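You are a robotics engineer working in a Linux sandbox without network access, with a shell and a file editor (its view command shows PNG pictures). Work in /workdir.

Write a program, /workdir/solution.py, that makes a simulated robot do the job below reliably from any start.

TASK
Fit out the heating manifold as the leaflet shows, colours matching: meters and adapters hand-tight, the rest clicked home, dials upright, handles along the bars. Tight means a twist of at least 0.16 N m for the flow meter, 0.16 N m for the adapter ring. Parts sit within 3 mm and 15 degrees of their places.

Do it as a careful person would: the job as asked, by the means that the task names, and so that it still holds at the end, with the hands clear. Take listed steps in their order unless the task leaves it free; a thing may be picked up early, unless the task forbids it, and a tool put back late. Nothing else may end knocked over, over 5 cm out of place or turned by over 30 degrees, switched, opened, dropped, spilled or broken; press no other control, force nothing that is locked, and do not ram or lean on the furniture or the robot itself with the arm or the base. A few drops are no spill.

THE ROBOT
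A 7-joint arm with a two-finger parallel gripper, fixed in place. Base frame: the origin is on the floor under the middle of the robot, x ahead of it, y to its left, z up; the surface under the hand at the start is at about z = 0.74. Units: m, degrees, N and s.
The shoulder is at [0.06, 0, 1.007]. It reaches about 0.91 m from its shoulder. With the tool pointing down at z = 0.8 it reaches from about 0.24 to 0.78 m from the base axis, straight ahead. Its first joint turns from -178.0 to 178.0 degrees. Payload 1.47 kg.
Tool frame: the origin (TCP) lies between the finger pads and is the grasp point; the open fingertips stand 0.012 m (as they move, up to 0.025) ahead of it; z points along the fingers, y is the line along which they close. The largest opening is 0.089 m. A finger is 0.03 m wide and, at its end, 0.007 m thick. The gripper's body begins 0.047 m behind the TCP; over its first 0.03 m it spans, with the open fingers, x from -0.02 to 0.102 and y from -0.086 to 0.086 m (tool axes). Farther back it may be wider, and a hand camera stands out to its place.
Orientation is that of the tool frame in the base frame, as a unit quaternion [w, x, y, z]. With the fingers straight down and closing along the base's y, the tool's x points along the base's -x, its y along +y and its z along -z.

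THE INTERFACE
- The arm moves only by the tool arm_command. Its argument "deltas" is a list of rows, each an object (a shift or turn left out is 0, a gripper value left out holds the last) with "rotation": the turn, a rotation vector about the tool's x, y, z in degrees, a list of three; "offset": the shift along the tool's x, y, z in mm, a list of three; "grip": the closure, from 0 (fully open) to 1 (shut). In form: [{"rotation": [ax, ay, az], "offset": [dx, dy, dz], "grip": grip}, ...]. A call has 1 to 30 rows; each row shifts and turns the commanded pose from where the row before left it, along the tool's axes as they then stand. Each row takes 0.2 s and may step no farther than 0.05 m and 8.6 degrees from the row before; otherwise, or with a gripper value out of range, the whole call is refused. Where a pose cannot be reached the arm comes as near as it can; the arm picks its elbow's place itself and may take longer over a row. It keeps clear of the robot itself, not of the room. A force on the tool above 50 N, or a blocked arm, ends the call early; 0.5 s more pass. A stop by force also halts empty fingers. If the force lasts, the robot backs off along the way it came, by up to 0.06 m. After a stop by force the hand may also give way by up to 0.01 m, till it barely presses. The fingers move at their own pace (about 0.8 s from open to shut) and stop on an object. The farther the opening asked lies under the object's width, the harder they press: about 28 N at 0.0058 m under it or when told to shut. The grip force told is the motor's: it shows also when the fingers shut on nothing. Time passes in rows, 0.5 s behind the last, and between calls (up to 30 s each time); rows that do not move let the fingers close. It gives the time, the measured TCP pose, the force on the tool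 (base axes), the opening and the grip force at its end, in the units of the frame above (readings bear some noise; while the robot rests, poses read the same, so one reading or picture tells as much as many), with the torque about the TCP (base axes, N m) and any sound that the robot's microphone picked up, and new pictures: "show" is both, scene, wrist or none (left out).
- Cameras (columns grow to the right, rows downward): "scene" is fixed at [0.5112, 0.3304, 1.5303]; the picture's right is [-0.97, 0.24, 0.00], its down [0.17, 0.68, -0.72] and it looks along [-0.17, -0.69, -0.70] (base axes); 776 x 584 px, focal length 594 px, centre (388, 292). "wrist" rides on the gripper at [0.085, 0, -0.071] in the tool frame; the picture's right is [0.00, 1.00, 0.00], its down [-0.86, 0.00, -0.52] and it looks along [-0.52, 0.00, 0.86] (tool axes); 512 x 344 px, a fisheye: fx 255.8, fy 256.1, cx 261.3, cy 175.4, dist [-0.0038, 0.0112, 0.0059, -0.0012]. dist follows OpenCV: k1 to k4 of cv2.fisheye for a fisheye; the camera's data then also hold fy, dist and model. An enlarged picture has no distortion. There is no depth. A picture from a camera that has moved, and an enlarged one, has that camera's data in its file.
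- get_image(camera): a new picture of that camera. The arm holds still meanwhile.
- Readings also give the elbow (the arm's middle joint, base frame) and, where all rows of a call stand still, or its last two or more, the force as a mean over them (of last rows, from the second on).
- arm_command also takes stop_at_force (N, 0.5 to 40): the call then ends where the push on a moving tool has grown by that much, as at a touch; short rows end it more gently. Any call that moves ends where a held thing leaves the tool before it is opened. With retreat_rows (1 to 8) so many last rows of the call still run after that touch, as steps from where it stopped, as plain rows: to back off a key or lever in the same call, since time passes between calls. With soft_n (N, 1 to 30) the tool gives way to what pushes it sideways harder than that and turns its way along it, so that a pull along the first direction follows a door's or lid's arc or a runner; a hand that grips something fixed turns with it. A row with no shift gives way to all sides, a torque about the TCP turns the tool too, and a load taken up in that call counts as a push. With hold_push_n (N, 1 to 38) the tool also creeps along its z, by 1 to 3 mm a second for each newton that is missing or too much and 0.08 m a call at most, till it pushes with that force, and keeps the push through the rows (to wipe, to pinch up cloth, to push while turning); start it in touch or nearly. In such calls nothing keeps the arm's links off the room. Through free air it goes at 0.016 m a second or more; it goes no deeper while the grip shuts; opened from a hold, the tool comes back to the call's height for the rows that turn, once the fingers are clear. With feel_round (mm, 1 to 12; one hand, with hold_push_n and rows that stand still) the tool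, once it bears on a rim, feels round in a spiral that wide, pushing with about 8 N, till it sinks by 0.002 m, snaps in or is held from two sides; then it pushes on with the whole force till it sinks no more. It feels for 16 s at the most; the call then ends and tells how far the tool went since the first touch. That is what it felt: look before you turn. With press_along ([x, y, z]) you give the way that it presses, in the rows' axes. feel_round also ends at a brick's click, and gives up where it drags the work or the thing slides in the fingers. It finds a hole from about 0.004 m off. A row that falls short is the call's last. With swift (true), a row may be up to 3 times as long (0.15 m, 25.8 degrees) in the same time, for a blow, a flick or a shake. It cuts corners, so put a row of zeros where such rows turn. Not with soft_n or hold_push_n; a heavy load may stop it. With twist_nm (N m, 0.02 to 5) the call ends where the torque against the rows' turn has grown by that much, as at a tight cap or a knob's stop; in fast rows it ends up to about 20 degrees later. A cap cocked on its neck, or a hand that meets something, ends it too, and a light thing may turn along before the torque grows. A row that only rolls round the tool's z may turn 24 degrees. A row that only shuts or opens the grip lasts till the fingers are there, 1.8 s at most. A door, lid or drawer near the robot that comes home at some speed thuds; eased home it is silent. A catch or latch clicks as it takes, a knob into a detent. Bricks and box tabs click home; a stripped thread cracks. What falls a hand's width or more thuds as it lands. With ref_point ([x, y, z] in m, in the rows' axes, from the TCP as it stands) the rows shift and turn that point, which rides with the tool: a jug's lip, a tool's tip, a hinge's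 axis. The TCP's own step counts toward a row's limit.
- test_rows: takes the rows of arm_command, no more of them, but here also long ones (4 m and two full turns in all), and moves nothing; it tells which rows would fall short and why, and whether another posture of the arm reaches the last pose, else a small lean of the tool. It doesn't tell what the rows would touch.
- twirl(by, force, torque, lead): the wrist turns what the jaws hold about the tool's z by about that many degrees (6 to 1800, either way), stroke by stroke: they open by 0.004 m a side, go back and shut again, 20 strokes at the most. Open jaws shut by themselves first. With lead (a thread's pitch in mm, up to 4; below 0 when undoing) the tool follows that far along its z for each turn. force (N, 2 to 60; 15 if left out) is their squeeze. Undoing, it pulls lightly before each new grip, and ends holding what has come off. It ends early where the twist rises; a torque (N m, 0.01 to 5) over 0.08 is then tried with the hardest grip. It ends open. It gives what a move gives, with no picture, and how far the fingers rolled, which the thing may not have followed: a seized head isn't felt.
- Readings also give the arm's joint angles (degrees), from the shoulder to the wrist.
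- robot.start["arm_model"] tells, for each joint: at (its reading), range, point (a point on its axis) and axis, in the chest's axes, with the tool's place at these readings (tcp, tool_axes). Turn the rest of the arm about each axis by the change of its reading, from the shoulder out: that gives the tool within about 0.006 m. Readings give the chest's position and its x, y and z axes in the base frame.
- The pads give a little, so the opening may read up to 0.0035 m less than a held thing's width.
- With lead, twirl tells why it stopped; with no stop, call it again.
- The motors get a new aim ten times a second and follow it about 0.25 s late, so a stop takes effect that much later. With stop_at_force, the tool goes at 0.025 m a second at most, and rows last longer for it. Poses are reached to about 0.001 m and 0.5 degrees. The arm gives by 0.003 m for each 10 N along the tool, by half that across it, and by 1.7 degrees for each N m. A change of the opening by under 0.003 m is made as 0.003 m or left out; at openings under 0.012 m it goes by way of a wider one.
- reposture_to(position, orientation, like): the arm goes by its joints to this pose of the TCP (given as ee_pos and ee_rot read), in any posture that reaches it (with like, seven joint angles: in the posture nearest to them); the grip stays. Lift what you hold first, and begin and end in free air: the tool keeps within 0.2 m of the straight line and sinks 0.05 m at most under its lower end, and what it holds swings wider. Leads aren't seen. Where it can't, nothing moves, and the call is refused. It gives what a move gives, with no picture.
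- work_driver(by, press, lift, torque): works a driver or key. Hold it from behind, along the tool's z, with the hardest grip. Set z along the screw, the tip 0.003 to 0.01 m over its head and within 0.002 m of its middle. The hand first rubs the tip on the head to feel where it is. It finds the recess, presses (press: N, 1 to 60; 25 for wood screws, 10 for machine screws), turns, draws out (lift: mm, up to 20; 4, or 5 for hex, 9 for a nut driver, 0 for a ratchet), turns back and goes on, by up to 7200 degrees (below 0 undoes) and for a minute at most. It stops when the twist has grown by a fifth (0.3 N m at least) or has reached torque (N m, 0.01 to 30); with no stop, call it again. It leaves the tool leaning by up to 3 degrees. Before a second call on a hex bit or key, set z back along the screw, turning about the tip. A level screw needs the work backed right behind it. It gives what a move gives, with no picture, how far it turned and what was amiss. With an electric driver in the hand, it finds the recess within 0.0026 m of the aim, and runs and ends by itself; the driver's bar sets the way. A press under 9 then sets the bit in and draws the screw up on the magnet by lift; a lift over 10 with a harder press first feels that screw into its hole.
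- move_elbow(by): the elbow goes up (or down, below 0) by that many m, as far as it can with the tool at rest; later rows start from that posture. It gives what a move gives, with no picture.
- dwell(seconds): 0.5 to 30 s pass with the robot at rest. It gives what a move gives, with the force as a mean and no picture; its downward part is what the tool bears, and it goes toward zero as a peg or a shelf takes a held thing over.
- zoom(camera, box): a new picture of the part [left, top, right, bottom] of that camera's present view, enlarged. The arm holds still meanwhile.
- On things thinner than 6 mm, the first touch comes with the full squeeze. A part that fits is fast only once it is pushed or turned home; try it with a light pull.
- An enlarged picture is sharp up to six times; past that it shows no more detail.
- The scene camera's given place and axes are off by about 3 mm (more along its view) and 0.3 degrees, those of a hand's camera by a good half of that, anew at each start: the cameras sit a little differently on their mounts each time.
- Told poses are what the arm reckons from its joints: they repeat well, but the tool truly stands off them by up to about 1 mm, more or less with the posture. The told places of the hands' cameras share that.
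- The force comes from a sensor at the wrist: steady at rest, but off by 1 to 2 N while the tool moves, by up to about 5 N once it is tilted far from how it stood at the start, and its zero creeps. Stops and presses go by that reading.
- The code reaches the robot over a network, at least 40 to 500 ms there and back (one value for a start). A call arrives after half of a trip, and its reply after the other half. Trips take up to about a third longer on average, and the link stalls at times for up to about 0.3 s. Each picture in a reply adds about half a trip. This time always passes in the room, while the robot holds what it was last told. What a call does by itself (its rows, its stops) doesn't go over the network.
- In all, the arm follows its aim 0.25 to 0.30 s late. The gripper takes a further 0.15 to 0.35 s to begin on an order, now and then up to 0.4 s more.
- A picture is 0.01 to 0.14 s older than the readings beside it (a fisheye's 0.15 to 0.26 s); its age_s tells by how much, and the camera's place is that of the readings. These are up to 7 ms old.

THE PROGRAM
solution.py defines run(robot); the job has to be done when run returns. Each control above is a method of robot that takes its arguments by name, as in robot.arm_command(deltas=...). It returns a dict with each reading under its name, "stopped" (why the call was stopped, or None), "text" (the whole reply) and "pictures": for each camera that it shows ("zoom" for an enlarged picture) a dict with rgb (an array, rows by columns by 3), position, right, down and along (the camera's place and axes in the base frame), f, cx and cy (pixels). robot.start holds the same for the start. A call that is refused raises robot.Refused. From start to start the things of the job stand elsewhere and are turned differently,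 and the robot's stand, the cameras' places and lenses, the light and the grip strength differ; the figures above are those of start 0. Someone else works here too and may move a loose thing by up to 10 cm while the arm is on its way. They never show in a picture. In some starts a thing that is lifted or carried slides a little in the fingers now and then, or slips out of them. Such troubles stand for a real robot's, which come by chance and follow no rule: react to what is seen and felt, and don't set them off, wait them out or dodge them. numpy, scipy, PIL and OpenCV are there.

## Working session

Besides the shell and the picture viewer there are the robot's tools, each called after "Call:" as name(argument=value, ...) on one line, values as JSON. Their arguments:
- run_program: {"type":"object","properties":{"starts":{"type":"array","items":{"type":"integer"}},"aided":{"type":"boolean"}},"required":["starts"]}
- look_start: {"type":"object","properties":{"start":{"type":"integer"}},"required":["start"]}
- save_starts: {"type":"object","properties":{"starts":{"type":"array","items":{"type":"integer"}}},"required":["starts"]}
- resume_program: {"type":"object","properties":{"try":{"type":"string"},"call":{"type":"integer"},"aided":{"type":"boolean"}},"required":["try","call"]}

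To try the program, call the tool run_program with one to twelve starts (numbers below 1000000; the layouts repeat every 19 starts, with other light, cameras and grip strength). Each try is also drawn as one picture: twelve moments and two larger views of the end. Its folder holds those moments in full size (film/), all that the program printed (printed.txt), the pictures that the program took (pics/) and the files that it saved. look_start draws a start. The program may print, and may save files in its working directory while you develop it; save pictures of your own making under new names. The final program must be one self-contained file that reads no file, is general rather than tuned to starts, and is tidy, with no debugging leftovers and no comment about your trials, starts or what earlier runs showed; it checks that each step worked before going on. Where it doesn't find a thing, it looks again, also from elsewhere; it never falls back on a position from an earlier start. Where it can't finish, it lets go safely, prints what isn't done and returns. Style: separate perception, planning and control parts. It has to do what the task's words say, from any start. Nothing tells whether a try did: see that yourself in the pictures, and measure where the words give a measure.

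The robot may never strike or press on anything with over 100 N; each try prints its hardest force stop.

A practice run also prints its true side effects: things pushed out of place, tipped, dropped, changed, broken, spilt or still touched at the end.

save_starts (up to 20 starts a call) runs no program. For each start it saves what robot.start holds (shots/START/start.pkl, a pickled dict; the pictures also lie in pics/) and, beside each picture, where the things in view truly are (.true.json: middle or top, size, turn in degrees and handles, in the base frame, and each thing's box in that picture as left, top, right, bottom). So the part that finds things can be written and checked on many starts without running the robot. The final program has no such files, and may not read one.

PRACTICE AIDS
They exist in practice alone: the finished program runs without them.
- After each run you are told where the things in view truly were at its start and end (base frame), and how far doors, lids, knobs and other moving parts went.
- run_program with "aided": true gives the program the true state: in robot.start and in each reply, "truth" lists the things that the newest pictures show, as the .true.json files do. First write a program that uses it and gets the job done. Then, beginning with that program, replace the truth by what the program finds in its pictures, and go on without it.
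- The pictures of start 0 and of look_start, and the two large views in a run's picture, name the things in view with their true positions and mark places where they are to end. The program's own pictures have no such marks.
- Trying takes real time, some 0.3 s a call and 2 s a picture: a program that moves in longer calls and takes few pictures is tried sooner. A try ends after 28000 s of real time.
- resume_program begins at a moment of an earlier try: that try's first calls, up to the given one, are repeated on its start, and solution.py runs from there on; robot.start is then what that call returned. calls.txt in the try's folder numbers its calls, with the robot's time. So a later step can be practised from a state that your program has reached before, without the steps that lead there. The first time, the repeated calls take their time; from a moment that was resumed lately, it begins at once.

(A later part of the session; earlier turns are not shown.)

View /workdir/view/m.png

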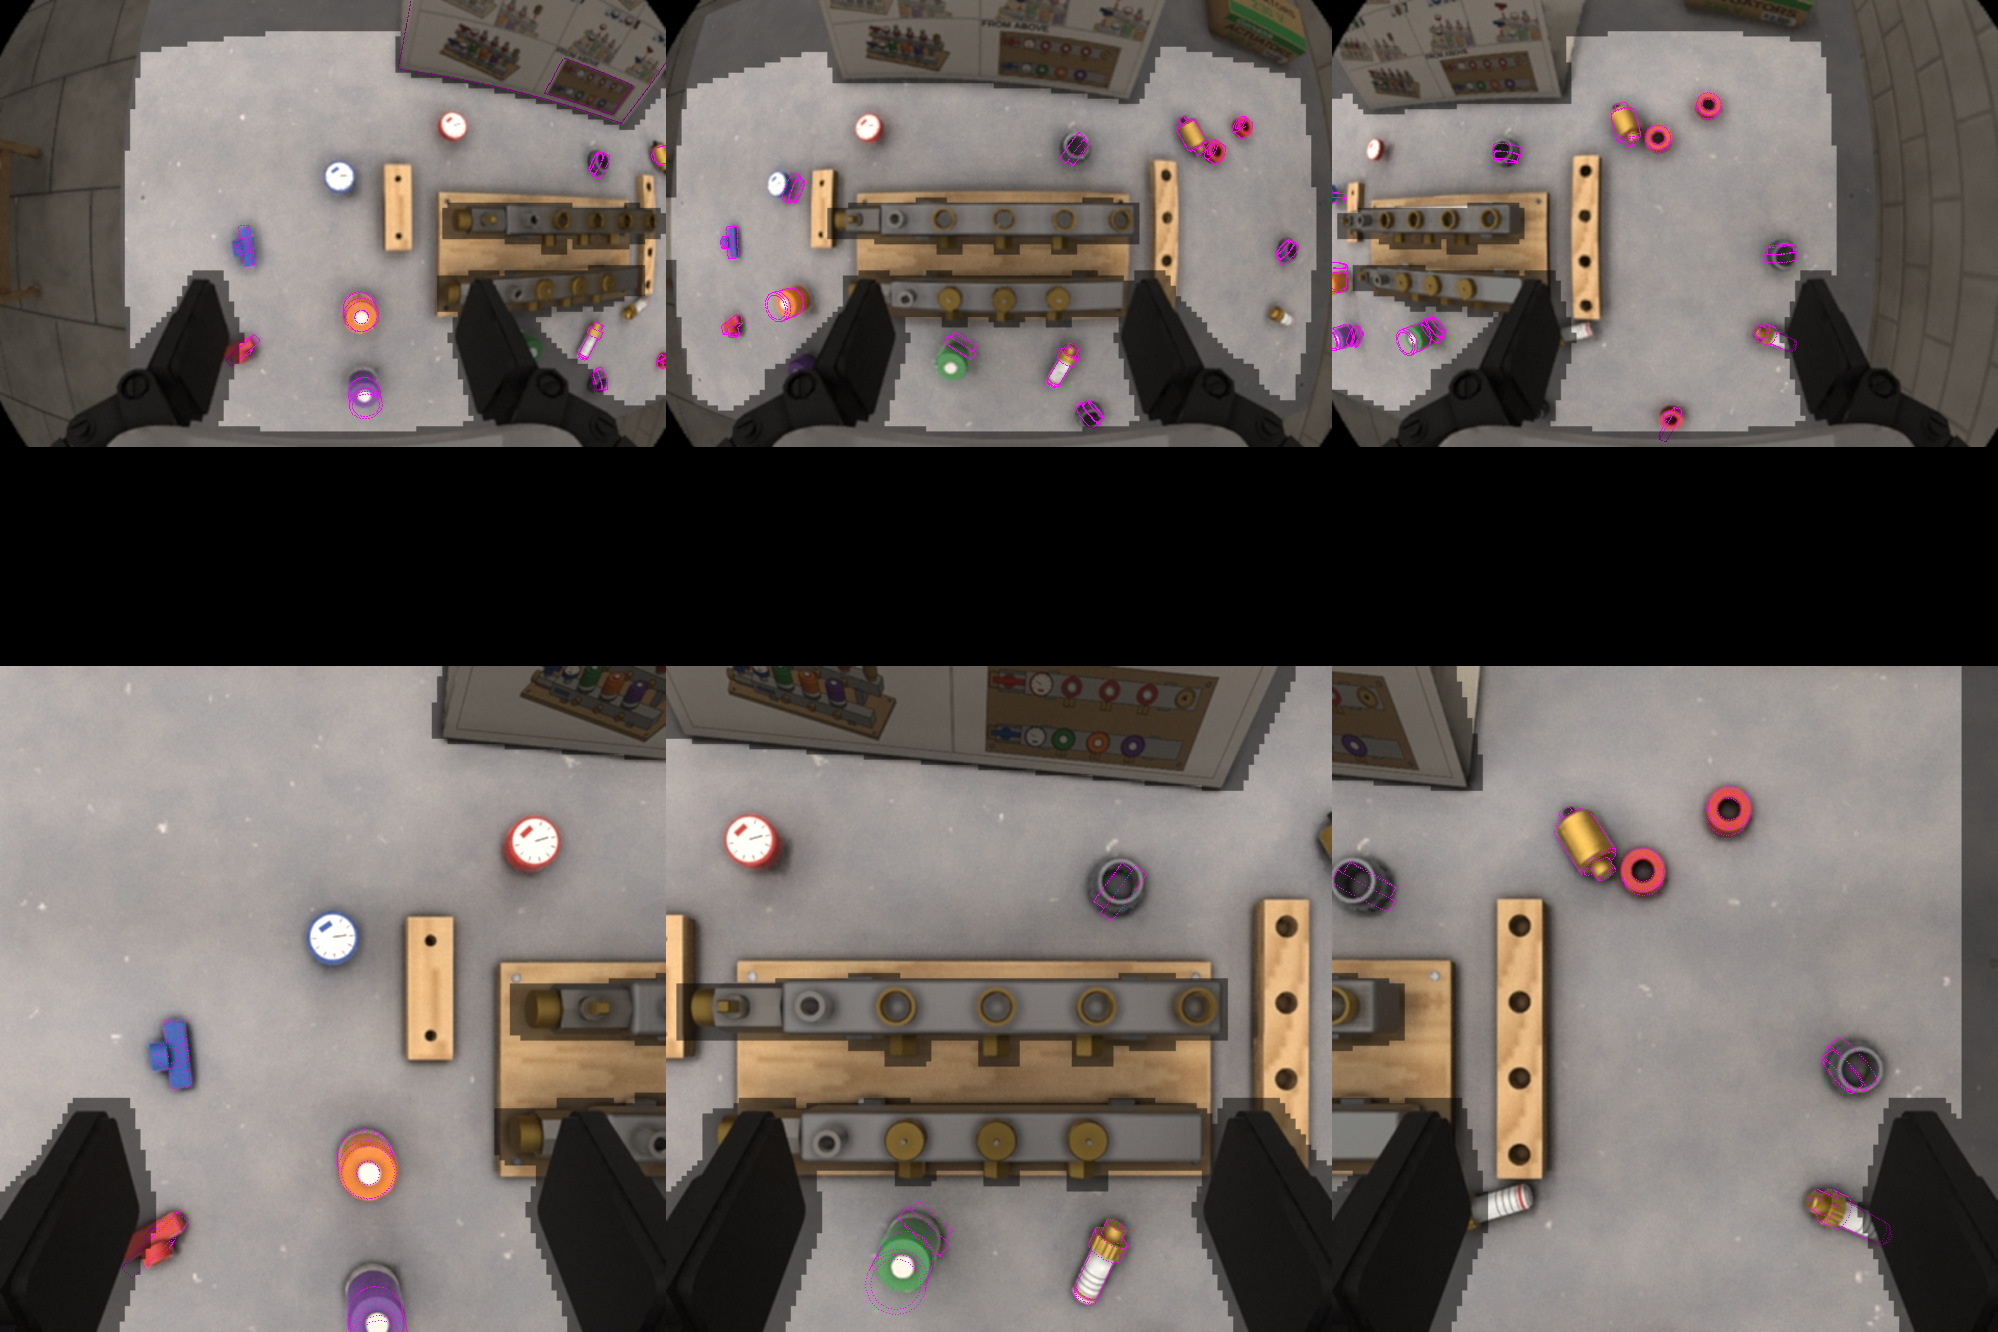

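```bash
cd /workdir; ls -la . src dev runs | head -120; cat src/a_geometry.py
```

```text
.:
total 48
drwxr-xr-x  9 agent agent 4096 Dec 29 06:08 .
drwxr-xr-x 22 root  root  4096 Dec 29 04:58 ..
drwxr-xr-x  2 agent agent 4096 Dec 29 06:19 dev
drwxr-xr-x  2 agent agent 4096 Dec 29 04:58 pics
drwxr-xr-x 31 agent agent 4096 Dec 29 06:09 runs
drwxr-xr-x 21 agent agent 4096 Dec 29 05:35 shots
-rw-r--r--  1 agent agent 8866 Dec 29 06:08 solution.py
drwxr-xr-x  2 agent agent 4096 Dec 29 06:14 src
drwxr-xr-x  3 agent agent 4096 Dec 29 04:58 start0
drwxr-xr-x  2 agent agent 4096 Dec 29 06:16 view

dev:
total 144
drwxr-xr-x 2 agent agent  4096 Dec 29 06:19 .
drwxr-xr-x 9 agent agent  4096 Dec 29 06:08 ..
-rw-r--r-- 1 agent agent   736 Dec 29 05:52 am.py
-rw-r--r-- 1 agent agent   302 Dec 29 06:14 build.py
-rw-r--r-- 1 agent agent  7110 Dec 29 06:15 cal.pkl
-rw-r--r-- 1 agent agent  2409 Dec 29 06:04 coarse.py
-rw-r--r-- 1 agent agent   159 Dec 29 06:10 data.py
-rw-r--r-- 1 agent agent  1166 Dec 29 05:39 e1.py
-rw-r--r-- 1 agent agent  1186 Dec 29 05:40 e2.py
-rw-r--r-- 1 agent agent   917 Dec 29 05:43 e3.py
-rw-r--r-- 1 agent agent  1097 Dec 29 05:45 e4.py
-rw-r--r-- 1 agent agent  1960 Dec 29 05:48 e5.py
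-rw-r--r-- 1 agent agent   882 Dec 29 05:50 e6.py
-rw-r--r-- 1 agent agent  1543 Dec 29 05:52 e7.py
-rw-r--r-- 1 agent agent  1282 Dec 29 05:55 e8.py
-rw-r--r-- 1 agent agent  2061 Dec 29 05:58 e9.py
-rw-r--r-- 1 agent agent  3055 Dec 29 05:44 fitman.py
-rw-r--r-- 1 agent agent  2155 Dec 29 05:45 geo.py
-rw-r--r-- 1 agent agent  6053 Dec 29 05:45 lib0.py
-rw-r--r-- 1 agent agent   987 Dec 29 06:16 meas.py
-rw-r--r-- 1 agent agent   814 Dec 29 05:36 montage.py
-rw-r--r-- 1 agent agent 37897 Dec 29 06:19 sol.py
-rw-r--r-- 1 agent agent  1071 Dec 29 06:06 survey.py
-rw-r--r-- 1 agent agent  1363 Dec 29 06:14 t_cal.py
-rw-r--r-- 1 agent agent  2185 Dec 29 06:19 t_det.py

runs:
total 124
drwxr-xr-x 31 agent agent 4096 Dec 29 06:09 .
drwxr-xr-x  9 agent agent 4096 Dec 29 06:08 ..
drwxr-xr-x  4 agent agent 4096 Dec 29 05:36 002_start0
drwxr-xr-x  4 agent agent 4096 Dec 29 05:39 003_start0
drwxr-xr-x  4 agent agent 4096 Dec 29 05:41 004_start0
drwxr-xr-x  4 agent agent 4096 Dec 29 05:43 005_start0
drwxr-xr-x  4 agent agent 4096 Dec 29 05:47 006_start0
drwxr-xr-x  4 agent agent 4096 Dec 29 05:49 007_start0
drwxr-xr-x  4 agent agent 4096 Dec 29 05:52 008_start0
drwxr-xr-x  4 agent agent 4096 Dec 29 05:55 009_start0
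drwxr-xr-x  4 agent agent 4096 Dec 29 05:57 010_start0
drwxr-xr-x  4 agent agent 4096 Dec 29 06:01 011_start0
drwxr-xr-x  4 agent agent 4096 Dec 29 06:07 012_start0
drwxr-xr-x  4 agent agent 4096 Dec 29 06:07 012_start1
drwxr-xr-x  4 agent agent 4096 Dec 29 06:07 012_start2
drwxr-xr-x  4 agent agent 4096 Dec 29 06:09 013_start10
drwxr-xr-x  4 agent agent 4096 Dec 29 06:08 013_start11
drwxr-xr-x  4 agent agent 4096 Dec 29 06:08 013_start12
drwxr-xr-x  4 agent agent 4096 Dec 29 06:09 013_start13
drwxr-xr-x  4 agent agent 4096 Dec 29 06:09 013_start14
drwxr-xr-x  4 agent agent 4096 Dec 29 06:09 013_start3
drwxr-xr-x  4 agent agent 4096 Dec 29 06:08 013_start4
drwxr-xr-x  4 agent agent 4096 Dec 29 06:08 013_start5
drwxr-xr-x  4 agent agent 4096 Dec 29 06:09 013_start6
drwxr-xr-x  4 agent agent 4096 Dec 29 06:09 013_start7
drwxr-xr-x  4 agent agent 4096 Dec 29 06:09 013_start8
drwxr-xr-x  4 agent agent 4096 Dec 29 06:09 013_start9
drwxr-xr-x  4 agent agent 4096 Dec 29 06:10 014_start15
drwxr-xr-x  4 agent agent 4096 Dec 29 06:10 014_start16
drwxr-xr-x  4 agent agent 4096 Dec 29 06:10 014_start17
drwxr-xr-x  4 agent agent 4096 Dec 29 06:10 014_start18

src:
total 52
drwxr-xr-x 2 agent agent  4096 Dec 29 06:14 .
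drwxr-xr-x 9 agent agent  4096 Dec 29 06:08 ..
-rw-r--r-- 1 agent agent 10566 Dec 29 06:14 a_geometry.py
-rw-r--r-- 1 agent agent  9236 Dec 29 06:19 b_models.py
-rw-r--r-- 1 agent agent 18097 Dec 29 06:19 c_perception.py
"""Fits out a heating manifold as its leaflet shows.

The file runs from geometry and the models of the things, through perception,
planning and control, to the job itself. Lengths are in millimetres, angles in
degrees, and a pose is a 4 x 4 matrix in the robot's base frame.
"""
import itertools
from dataclasses import dataclass, field
from functools import cached_property

import cv2
import numpy as np
from numpy.linalg import inv, norm
from scipy.optimize import least_squares
from scipy.spatial.transform import Rotation


class Setback(Exception):
    """A step did not work; it may be tried again."""


# =============================================================================
# Geometry
# =============================================================================

UP = np.array([0.0, 0.0, 1.0])


def unit(vector):
    return vector / (norm(vector, axis=-1, keepdims=True) + 1e-12)


def ramp(value, low, high):
    """Goes from 0 at `low` to 1 at `high`."""
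    return np.clip((value - low) / (high - low), 0, 1)


def wrap(angle):
    return (angle + 180) % 360 - 180


def bearing(vector):
    return np.degrees(np.arctan2(vector[..., 1], vector[..., 0]))


def motion(steps):
    """Poses from rows of a shift (x, y, z) and a rotation vector."""
    steps = np.asarray(steps, float)
    poses = np.zeros(steps.shape[:-1] + (4, 4))
    turns = Rotation.from_rotvec(steps.reshape(-1, 6)[:, 3:], degrees=True)
    poses[..., :3, :3] = turns.as_matrix().reshape(steps.shape[:-1] + (3, 3))
    poses[..., :3, 3] = steps[..., :3]
    poses[..., 3, 3] = 1
    return poses


def steps_of(poses):
    """The inverse of `motion`."""
    turns = Rotation.from_matrix(poses[..., :3, :3].reshape(-1, 3, 3)).as_rotvec(degrees=True)
    return np.concatenate([poses[..., :3, 3], turns.reshape(poses.shape[:-2] + (3,))], -1)


def shift(x=0.0, y=0.0, z=0.0):
    return motion(np.stack(np.broadcast_arrays(x, y, z, 0, 0, 0), -1))


def turn(x=0.0, y=0.0, z=0.0):
    return motion(np.stack(np.broadcast_arrays(0, 0, 0, x, y, z), -1))


def moved_to(pose, origin):
    """The same orientation at another place."""
    pose = pose + np.zeros(np.shape(origin)[:-1] + (4, 4))
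    pose[..., :3, 3] = origin
    return pose


def mapped(pose, points):
    """Points given in the frame `pose`, in that frame's parent."""
    points = np.asarray(points, float)
    if points.ndim == 1:
        return pose[..., :3, :3] @ points + pose[..., :3, 3]
    return points @ pose[..., :3, :3].swapaxes(-1, -2) + pose[..., None, :3, 3]


def nudged(pose, steps, pivot):
    """The pose after small motions that are given in the frame `pivot`."""
    return pivot @ motion(steps) @ (inv(pivot) @ pose)


def lean_of(pose):
    """The angle between a pose's z axis and the vertical."""
    return np.degrees(np.arccos(np.clip(pose[..., 2, 2], -1, 1)))


def grid(*axes):
    return np.stack(np.meshgrid(*axes, indexing="ij"), -1).reshape(-1, len(axes))


@dataclass
class Block:
    """A box, or with `round` set a cylinder along its z axis."""
    pose: np.ndarray
    half: np.ndarray
    round: bool = False
    colour: str = ""

    @classmethod
    def spanning(cls, xs, ys, zs, **more):
        ends = np.array([xs, ys, zs], float)
        return cls(shift(*ends.mean(1)), np.abs(ends[:, 1] - ends[:, 0]) / 2, **more)

    @classmethod
    def post(cls, x, y, radius, zs):
        return cls.spanning((x - radius, x + radius), (y - radius, y + radius), zs, round=True)

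    def at(self, pose):
        return Block(pose @ self.pose, self.half, self.round, self.colour)

    def grown(self, margin):
        return Block(self.pose, self.half + margin, self.round, self.colour)

    def distance(self, points):
        """Signed distance from the surface."""
        x, y, z = np.abs(np.moveaxis((points - self.pose[:3, 3]) @ self.pose[:3, :3], -1, 0))
        if self.round:
            beyond = np.stack([np.hypot(x, y) - self.half[0], z - self.half[2]])
        else:
            beyond = np.stack([x - self.half[0], y - self.half[1], z - self.half[2]])
        return np.sqrt((np.maximum(beyond, 0) ** 2).sum(0)) + np.minimum(beyond.max(0), 0)

    def hides(self, points, eye):
        """Whether the box lies between the eye and each point."""
        back = inv(self.pose)
        start = mapped(back, eye)
        way = mapped(back, points) - start + 1e-9
        near, far = (-self.half - start) / way, (self.half - start) / way
        enters, leaves = np.minimum(near, far).max(-1), np.maximum(near, far).min(-1)
        return (enters < leaves) & (leaves > 0) & (enters < 1 - 0.3 / norm(way, axis=-1))

    def surface(self, spacing):
        """Points on the surface, edges and corners included."""
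        points = grid(*[np.linspace(-h, h, int(np.ceil(2 * h / spacing)) + 1) for h in self.half])
        points = points[(np.abs(points) > self.half - 1e-6).any(1)]
        if self.round:
            across = points[:, :2]
            across *= (np.abs(across).max(1) / (norm(across, axis=1) + 1e-9))[:, None]
        return mapped(self.pose, points)


class Lathe:
    """A body of revolution about a vertical axis.

    The outline runs through (radius, height, colour of the next stretch), outward
    along the bottom, up the outside and inward along the top.
    """
    CELL = 0.2

    def __init__(self, outline, x=0.0, y=0.0):
        self.corners = np.array([corner[:2] for corner in outline], float)
        self.colours = [corner[2] if len(corner) > 2 else "" for corner in outline]
        self.origin = np.array([x, y, 0.0])

    @cached_property
    def section(self):
        size = (self.corners.max(0) / self.CELL).astype(int) + 3
        filled = np.zeros(size[::-1], np.uint8)
        return cv2.fillPoly(filled, [np.round(self.corners / self.CELL).astype(np.int32)], 1) > 0

    def stretches(self):
        return zip(self.corners, np.roll(self.corners, -1, 0), self.colours)

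    def ring(self, radius, height, spacing):
        """Points round the axis and the outward directions there."""
        angles = np.linspace(0, 2 * np.pi, max(4, int(2 * np.pi * radius / spacing)), endpoint=False) + height
        outward = np.stack([np.cos(angles), np.sin(angles), 0 * angles], -1)
        return self.origin + radius * outward + height * UP, outward

    def hides(self, points, eye):
        along = np.array([0.9, 1.5, 2.5, 4, 6, 8, 11, 14, 18, 22, 27, 33, 40])[:, None, None]
        probes = points + along * unit(eye - points) - self.origin
        column = np.round(np.hypot(probes[..., 0], probes[..., 1]) / self.CELL + 1).astype(int)
        row = np.round(probes[..., 2] / self.CELL).astype(int)
        rows, columns = self.section.shape
        return (self.section[np.clip(row, 0, rows - 1), np.minimum(column, columns - 1)] & (row >= 0)).any(0)


class Shape:
    """What a camera sees of a thing: coloured surfaces and edges."""
    SPACING = 2.0

    def __init__(self, lathes, blocks=(), marks=()):
        self.lathes, self.blocks, self.marks = list(lathes), list(blocks), list(marks)

    @cached_property
    def skin(self):
        """Points of the coloured surfaces in a fixed random order, with normals, areas and colours."""
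        patches = []
        for lathe in self.lathes:
            for start, end, colour in lathe.stretches():
                length = norm(end - start)
                rings = int(np.ceil(length / self.SPACING)) if colour else 0
                for share in (np.arange(rings) + 0.5) / max(rings, 1):
                    radius, height = start + share * (end - start)
                    points, outward = lathe.ring(radius, height, self.SPACING)
                    normals = ((end - start)[1] * outward - (end - start)[0] * UP) / length
                    patches.append((points, normals, 2 * np.pi * radius * length / rings, colour))
        for block in self.blocks:
            counts = np.ceil(2 * block.half / self.SPACING).astype(int)
            for axis, side in itertools.product(range(3), (-1, 1)) if block.colour else ():
                axes = [(np.arange(n) + 0.5) / n * 2 - 1 for n in counts]
                axes[axis] = [side]
                points = mapped(block.pose, grid(*axes) * block.half)
                normals = np.tile(side * block.pose[:3, axis], (len(points), 1))
                patches.append((points, normals, 4 * block.half.prod() / block.half[axis], block.colour))
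        columns = [np.concatenate(column) for column in zip(*[
            (points, normals, np.full(len(points), area / len(points)), np.full(len(points), COLOURS.index(colour)))
            for points, normals, area, colour in patches])]
        order = np.random.default_rng(0).permutation(len(columns[0]))
        return [column[order] for column in columns]

    @cached_property
    def creases(self):
        """Points on the sharp edges and the edges' directions there."""
        lines = []
        for lathe in self.lathes:
            for radius, height in lathe.corners[lathe.corners[:, 0] > 0]:
                points, outward = lathe.ring(radius, height, self.SPACING)
                lines.append((points, np.cross(UP, outward)))
        for block in (block for block in self.blocks if block.colour):
            for axis in range(3):
                axes = [[-h, h] for h in block.half]
                axes[axis] = np.arange(1 - block.half[axis], block.half[axis] - 0.5, self.SPACING)
                points = mapped(block.pose, grid(*axes))
                lines.append((points, np.tile(block.pose[:3, axis], (len(points), 1))))
        return lines

    def edges(self, eye):
        """The creases and outlines that show from `eye`, as points and directions."""
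        lines = list(self.creases)
        for lathe in self.lathes:
            toward = (eye - lathe.origin) * [1, 1, 0]
            for (radius, low), (upper, high), _ in lathe.stretches():
                if radius == upper and high - low > 2.5 and norm(toward) > 1.5 * radius:
                    swing = np.degrees(np.arccos(radius / norm(toward)))
                    heights = np.arange(low + 1, high - 0.5, self.SPACING / 2)[:, None] * UP
                    for side in (-swing, swing):
                        foot = lathe.origin + mapped(turn(z=side), radius * unit(toward))
                        lines.append((foot + heights, np.tile(UP, (len(heights), 1))))
        points, directions = (np.concatenate(column) for column in zip(*lines))
        shown = ~np.any([piece.hides(points, eye) for piece in self.lathes + self.blocks], axis=0)
        return points[shown], directions[shown]
```

```bash
cd /workdir; cat src/b_models.py
```

```text
# =============================================================================
# Models of the things
# =============================================================================

TABLE = 740.0
COLOURS = ["red", "orange", "brass", "green", "blue", "purple", "white", "dark", "rim"]

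# The manifold's frame lies on the table between the middle ports, with x along the
# bars toward the vent and y from the return bar to the flow bar.
PORTS = (-62.0, 0.0, 62.0)
VENT_PORT, WELLS, STEMS = 124.0, -112.0, -165.0
FLOW, RETURN = 45.0, -45.0
BAR_TOP = {FLOW: 84.0, RETURN: 52.0}
BENCH = Block.spanning((-660, 560), (-325, 330), (-100, 100))
WOODWORK = [Block.spanning((-209.5, 165.5), (-82.5, 82.5), (0, 10.5)),
            Block.spanning((203.4, 237.4), (-84, 128), (0, 18)),
            Block.spanning((-282, -247.5), (8, 116), (0, 20))]


def manifold_shape():
    port = [(8.3, 84), (12, 84, "brass"), (12, 95.3, "brass"), (9.8, 95.3, "brass"), (8.3, 93.8)]
    valve = [(0, 52), (13.9, 52, "brass"), (13.9, 62, "brass"), (12.6, 63.3, "brass"), (0, 63.3)]
    lathes = [Lathe(port, x, FLOW) for x in PORTS + (VENT_PORT,)] + [Lathe(valve, x, RETURN) for x in PORTS]
    blocks = []
    for y, top in BAR_TOP.items():
        well = [(4.35, top), (8.45, top), (8.45, top + 17.4), (5.4, top + 17.4), (4.35, top + 16.4)]
        lathes.append(Lathe(well, WELLS, y))
        blocks += [Block.spanning((-139, 142.5), (y - 17, y + 17), (top - 32, top - 0.5)),
                   Block.spanning((STEMS - 4, STEMS + 4), (y - 4, y + 4), (top + 5, top + 15.8), colour="brass"),
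                   Block.spanning((STEMS - 2.8, STEMS + 2.8), (y - 2.8, y + 2.8), (top + 16.9, top + 17), colour="brass")]
    return Shape(lathes, blocks)


def pipework():
    """The bars with all that belongs to them, as blocks to keep clear of."""
    blocks = []
    for y, top in BAR_TOP.items():
        blocks += [Block.spanning((-139, 142.5), (y - 17, y + 17), (top - 34, top)),
                   Block.spanning((-204, -139), (y - 15, y + 15), (top - 34, top - 2)),
                   Block.post(WELLS, y, 8.5, (top, top + 17.5)), Block.post(STEMS, y, 7.5, (top - 2, top + 17))]
        blocks += [Block.spanning((x - 10, x + 10), (y - 32, y), (top - 27, top - 7)) for x in PORTS]
        blocks += [Block.spanning((x - 11, x + 11), (y - 22, y + 22), (0, top - 12)) for x in (-85, 100)]
    blocks += [Block.post(x, FLOW, 12, (84, 95.5)) for x in PORTS + (VENT_PORT,)]
    return blocks + [Block.post(x, RETURN, 14, (52, 68)) for x in PORTS]


MANIFOLD = manifold_shape()
PIPEWORK = pipework()

# The leaflet's frame lies in the middle of its lower edge, with y up the sheet.
LEAFLET_LEAN = 60.0
SHEET = Block.spanning((-212, 212), (0, 303), (-0.1, 0), colour="white")
PLAN_PANEL = Block.spanning((24, 177), (10.5, 80), (0, 0.1), colour="brass")
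PLAN_VALVES = [(82.0, 25.5), (108.0, 25.5), (134.0, 25.5)]


@dataclass
class Hold:
    """A way to pinch a part: at this height on its axis, across it or along the named axis."""
    height: float
    width: float
    closing: str = "across"
    dip: float = 9.0


@dataclass(eq=False)
class Kind:
    """A sort of part. Its frame lies in the middle of its bottom, with z up its axis."""
    name: str
    shape: Shape
    colour: str       # the colour that gives it away ...
    anchor: float     # ... and the height on its axis round which that colour lies
    hull: list        # blocks that hold it
    rests: tuple      # the leans at which it can lie
    holds: list       # the first one is that for fitting it
    straddle: float = 0.0  # the opening at which the fingertips bear on its top

    @cached_property
    def outline(self):
        return np.concatenate([block.surface(4) for block in self.hull])

    @property
    def height(self):
        return self.outline[:, 2].max()

    def resting(self, lean):
        """Its pose when it rests at that lean toward x, with its anchor over the origin."""
        pose = turn(y=lean) @ turn(z=90) @ shift(z=-self.anchor)
        return shift(z=-mapped(pose, self.outline)[:, 2].min()) @ pose


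def stack(*tiers):
    return [Block.post(0, 0, radius, (low, high)) for radius, low, high in tiers]


def actuator(colour):
    outline = [(17.4, 0), (21, 0), (21, 8, colour), (21, 41, colour), (18.5, 47, colour), (8, 47), (8, 50, "white"), (0, 50)]
    return Kind(f"{colour} actuator", Shape([Lathe(outline)]), colour, 30, stack((21, 0, 47), (8, 47, 50)), (0, 90, 180),
                [Hold(30, 42, dip=14), Hold(25, 50, "z")], straddle=21)


def thermometer(colour):
    outline = [(0, 0), (4, 0), (4, 17, colour), (19, 17, colour), (19, 32, colour), (16, 32, "white"), (0, 32)]
    return Kind(f"{colour} thermometer", Shape([Lathe(outline)]), colour, 25, stack((4, 0, 17), (19, 17, 32)), (0, 49, 90, 180),
                [Hold(26, 38, dip=7)], straddle=27)


def handle(colour):
    bar = Block.spanning((-26, 26), (-5.5, 5.5), (12.5, 28), colour=colour)
    hub = Lathe([(6, 0, colour), (10, 0, colour), (10, 14, colour), (6, 14)])
    return Kind(f"{colour} handle", Shape([hub], [bar]), colour, 18, stack((10, 0, 14)) + [bar], (0, 108, 180),
                [Hold(22, 12, "y", dip=6), Hold(21, 52, "x"), Hold(14, 28, "z")])


METER = Kind("flow meter", Shape([Lathe(
    [(0, 0, "brass"), (7.9, 0, "brass"), (7.9, 10.5, "brass"), (13, 10.5, "brass"), (13, 23, "brass"), (9, 23, "white"),
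     (9, 58, "red"), (9, 61, "white"), (9, 62, "white"), (6.5, 65, "white"), (0, 65)])]),
    "brass", 15, stack((7.9, 0, 10.5), (13, 10.5, 23), (9, 23, 63), (6.5, 63, 65)), (0, 96),
    [Hold(17, 26, dip=5), Hold(44, 18), Hold(32.5, 65, "z")])
VENT = Kind("air vent", Shape([Lathe(
    [(0, 0, "brass"), (7.8, 0, "brass"), (7.8, 10, "brass"), (14, 10, "brass"), (16, 12, "brass"), (16, 47, "brass"),
     (13, 50, "brass"), (4.8, 50, "dark"), (4.8, 58, "dark"), (0, 58)])]),
    "brass", 29, stack((7.8, 0, 10), (16, 10, 50), (4.8, 50, 58)), (0, 90),
    [Hold(32, 32, dip=12), Hold(29, 58, "z")], straddle=13)
COLLAR = Kind("locking collar", Shape([Lathe(
    [(13.4, 0, "red"), (16, 0, "red"), (16, 16, "red"), (9.3, 16), (9.3, 12), (13.4, 12)])]),
    "red", 10, stack((16, 0, 16)), (0, 90, 180), [Hold(10, 32, dip=7), Hold(8, 16, "z")], straddle=21.5)
ADAPTER = Kind("adapter ring", Shape([Lathe(
    [(14.3, 0, "rim"), (21, 0, "dark"), (21, 10, "dark"), (17, 10, "dark"), (17, 19, "rim"), (14.3, 19, "dark")])]),
    "dark", 10, stack((21, 0, 10), (17, 10, 19)), (0, 90, 114, 180), [Hold(7, 42, dip=5.2), Hold(9.5, 19, "z")])
ACTUATORS = {colour: actuator(colour) for colour in ("green", "orange", "purple")}
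THERMOMETERS = {FLOW: thermometer("red"), RETURN: thermometer("blue")}
HANDLES = {FLOW: handle("red"), RETURN: handle("blue")}
KINDS = [METER, COLLAR, ADAPTER, *ACTUATORS.values(), VENT, *THERMOMETERS.values(), *HANDLES.values()]


@dataclass(eq=False)
class Part:
    kind: Kind
    pose: np.ndarray
    match: float = 1.0

    @property
    def middle(self):
        return mapped(self.pose, UP * self.kind.height / 2)

    @property
    def upright(self):
        return lean_of(self.pose) < 20

    def pivot(self):
        """A level frame in its middle, with x the way it leans."""
        return moved_to(turn(z=bearing(self.pose[:3, 2])), self.middle)

    def obstacles(self):
        """Blocks that hold it and reach down to the table."""
        blocks = []
        on_end = abs(self.pose[2, 2]) > 0.97
        for block in self.kind.hull:
            level = turn(z=bearing(self.pose[:3, 0 if on_end else 2]))
            points = mapped(inv(level) @ self.pose, block.surface(6))
            low, high = points.min(0), points.max(0)
            blocks.append(Block.spanning(*zip([low[0], low[1], TABLE], high), round=block.round and on_end).at(level))
        return blocks


WIDEST = 89.0
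LENS = shift(84.8, 0, -70.6) @ turn(y=-31.1) @ turn(z=90)


def finger_reach(opening):
    """How far the fingertips stand ahead of the TCP."""
    return np.sqrt(54.9 ** 2 - (opening / 2 - 9) ** 2) - 29.9


def finger_blocks(opening):
    """The fingers and their linkage in the tool's frame."""
    def link(start, end, width, thickness):
        way = np.subtract(end, start)
        pose = shift(0, *np.add(start, end) / 2) @ turn(x=bearing(way))
        return Block(pose, np.array([width, norm(way) + thickness, thickness]) / 2)

    half, tip = opening / 2, finger_reach(opening)
    joint, pivot = np.array([half + 26, tip - 61]), np.array([35, -91])
    corner = pivot + mapped(turn(z=-19), np.append(joint - pivot, 0))[:2] * 0.96
    finger = [Block.spanning((-15, 15), (half, half + 7), (tip - 40, tip)),
              link((half + 10, tip - 10.5), joint + [1.5, 0], 15, 7), link((half + 11, tip - 46), (20, -76), 31, 13),
              link((half + 11, tip - 46), joint, 20, 13), link(joint, corner, 13, 12), link(corner, pivot, 13, 12)]
    return finger + [block.at(turn(z=180)) for block in finger]


HAND_BODY = [Block.spanning((-25, 25), (-52, 52), (-90, -47)), Block.spanning((-38, 38), (-52, 52), (-170, -90)),
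             Block.spanning((-58, -30), (-18, 18), (-130, -86))]
HAND_CAMERA = [Block.spanning((-14, 14), (-14, 14), (-26, 1)).at(LENS),
               Block.spanning((-6, 6), (0, 75), (-20, -6)).at(LENS)]
```

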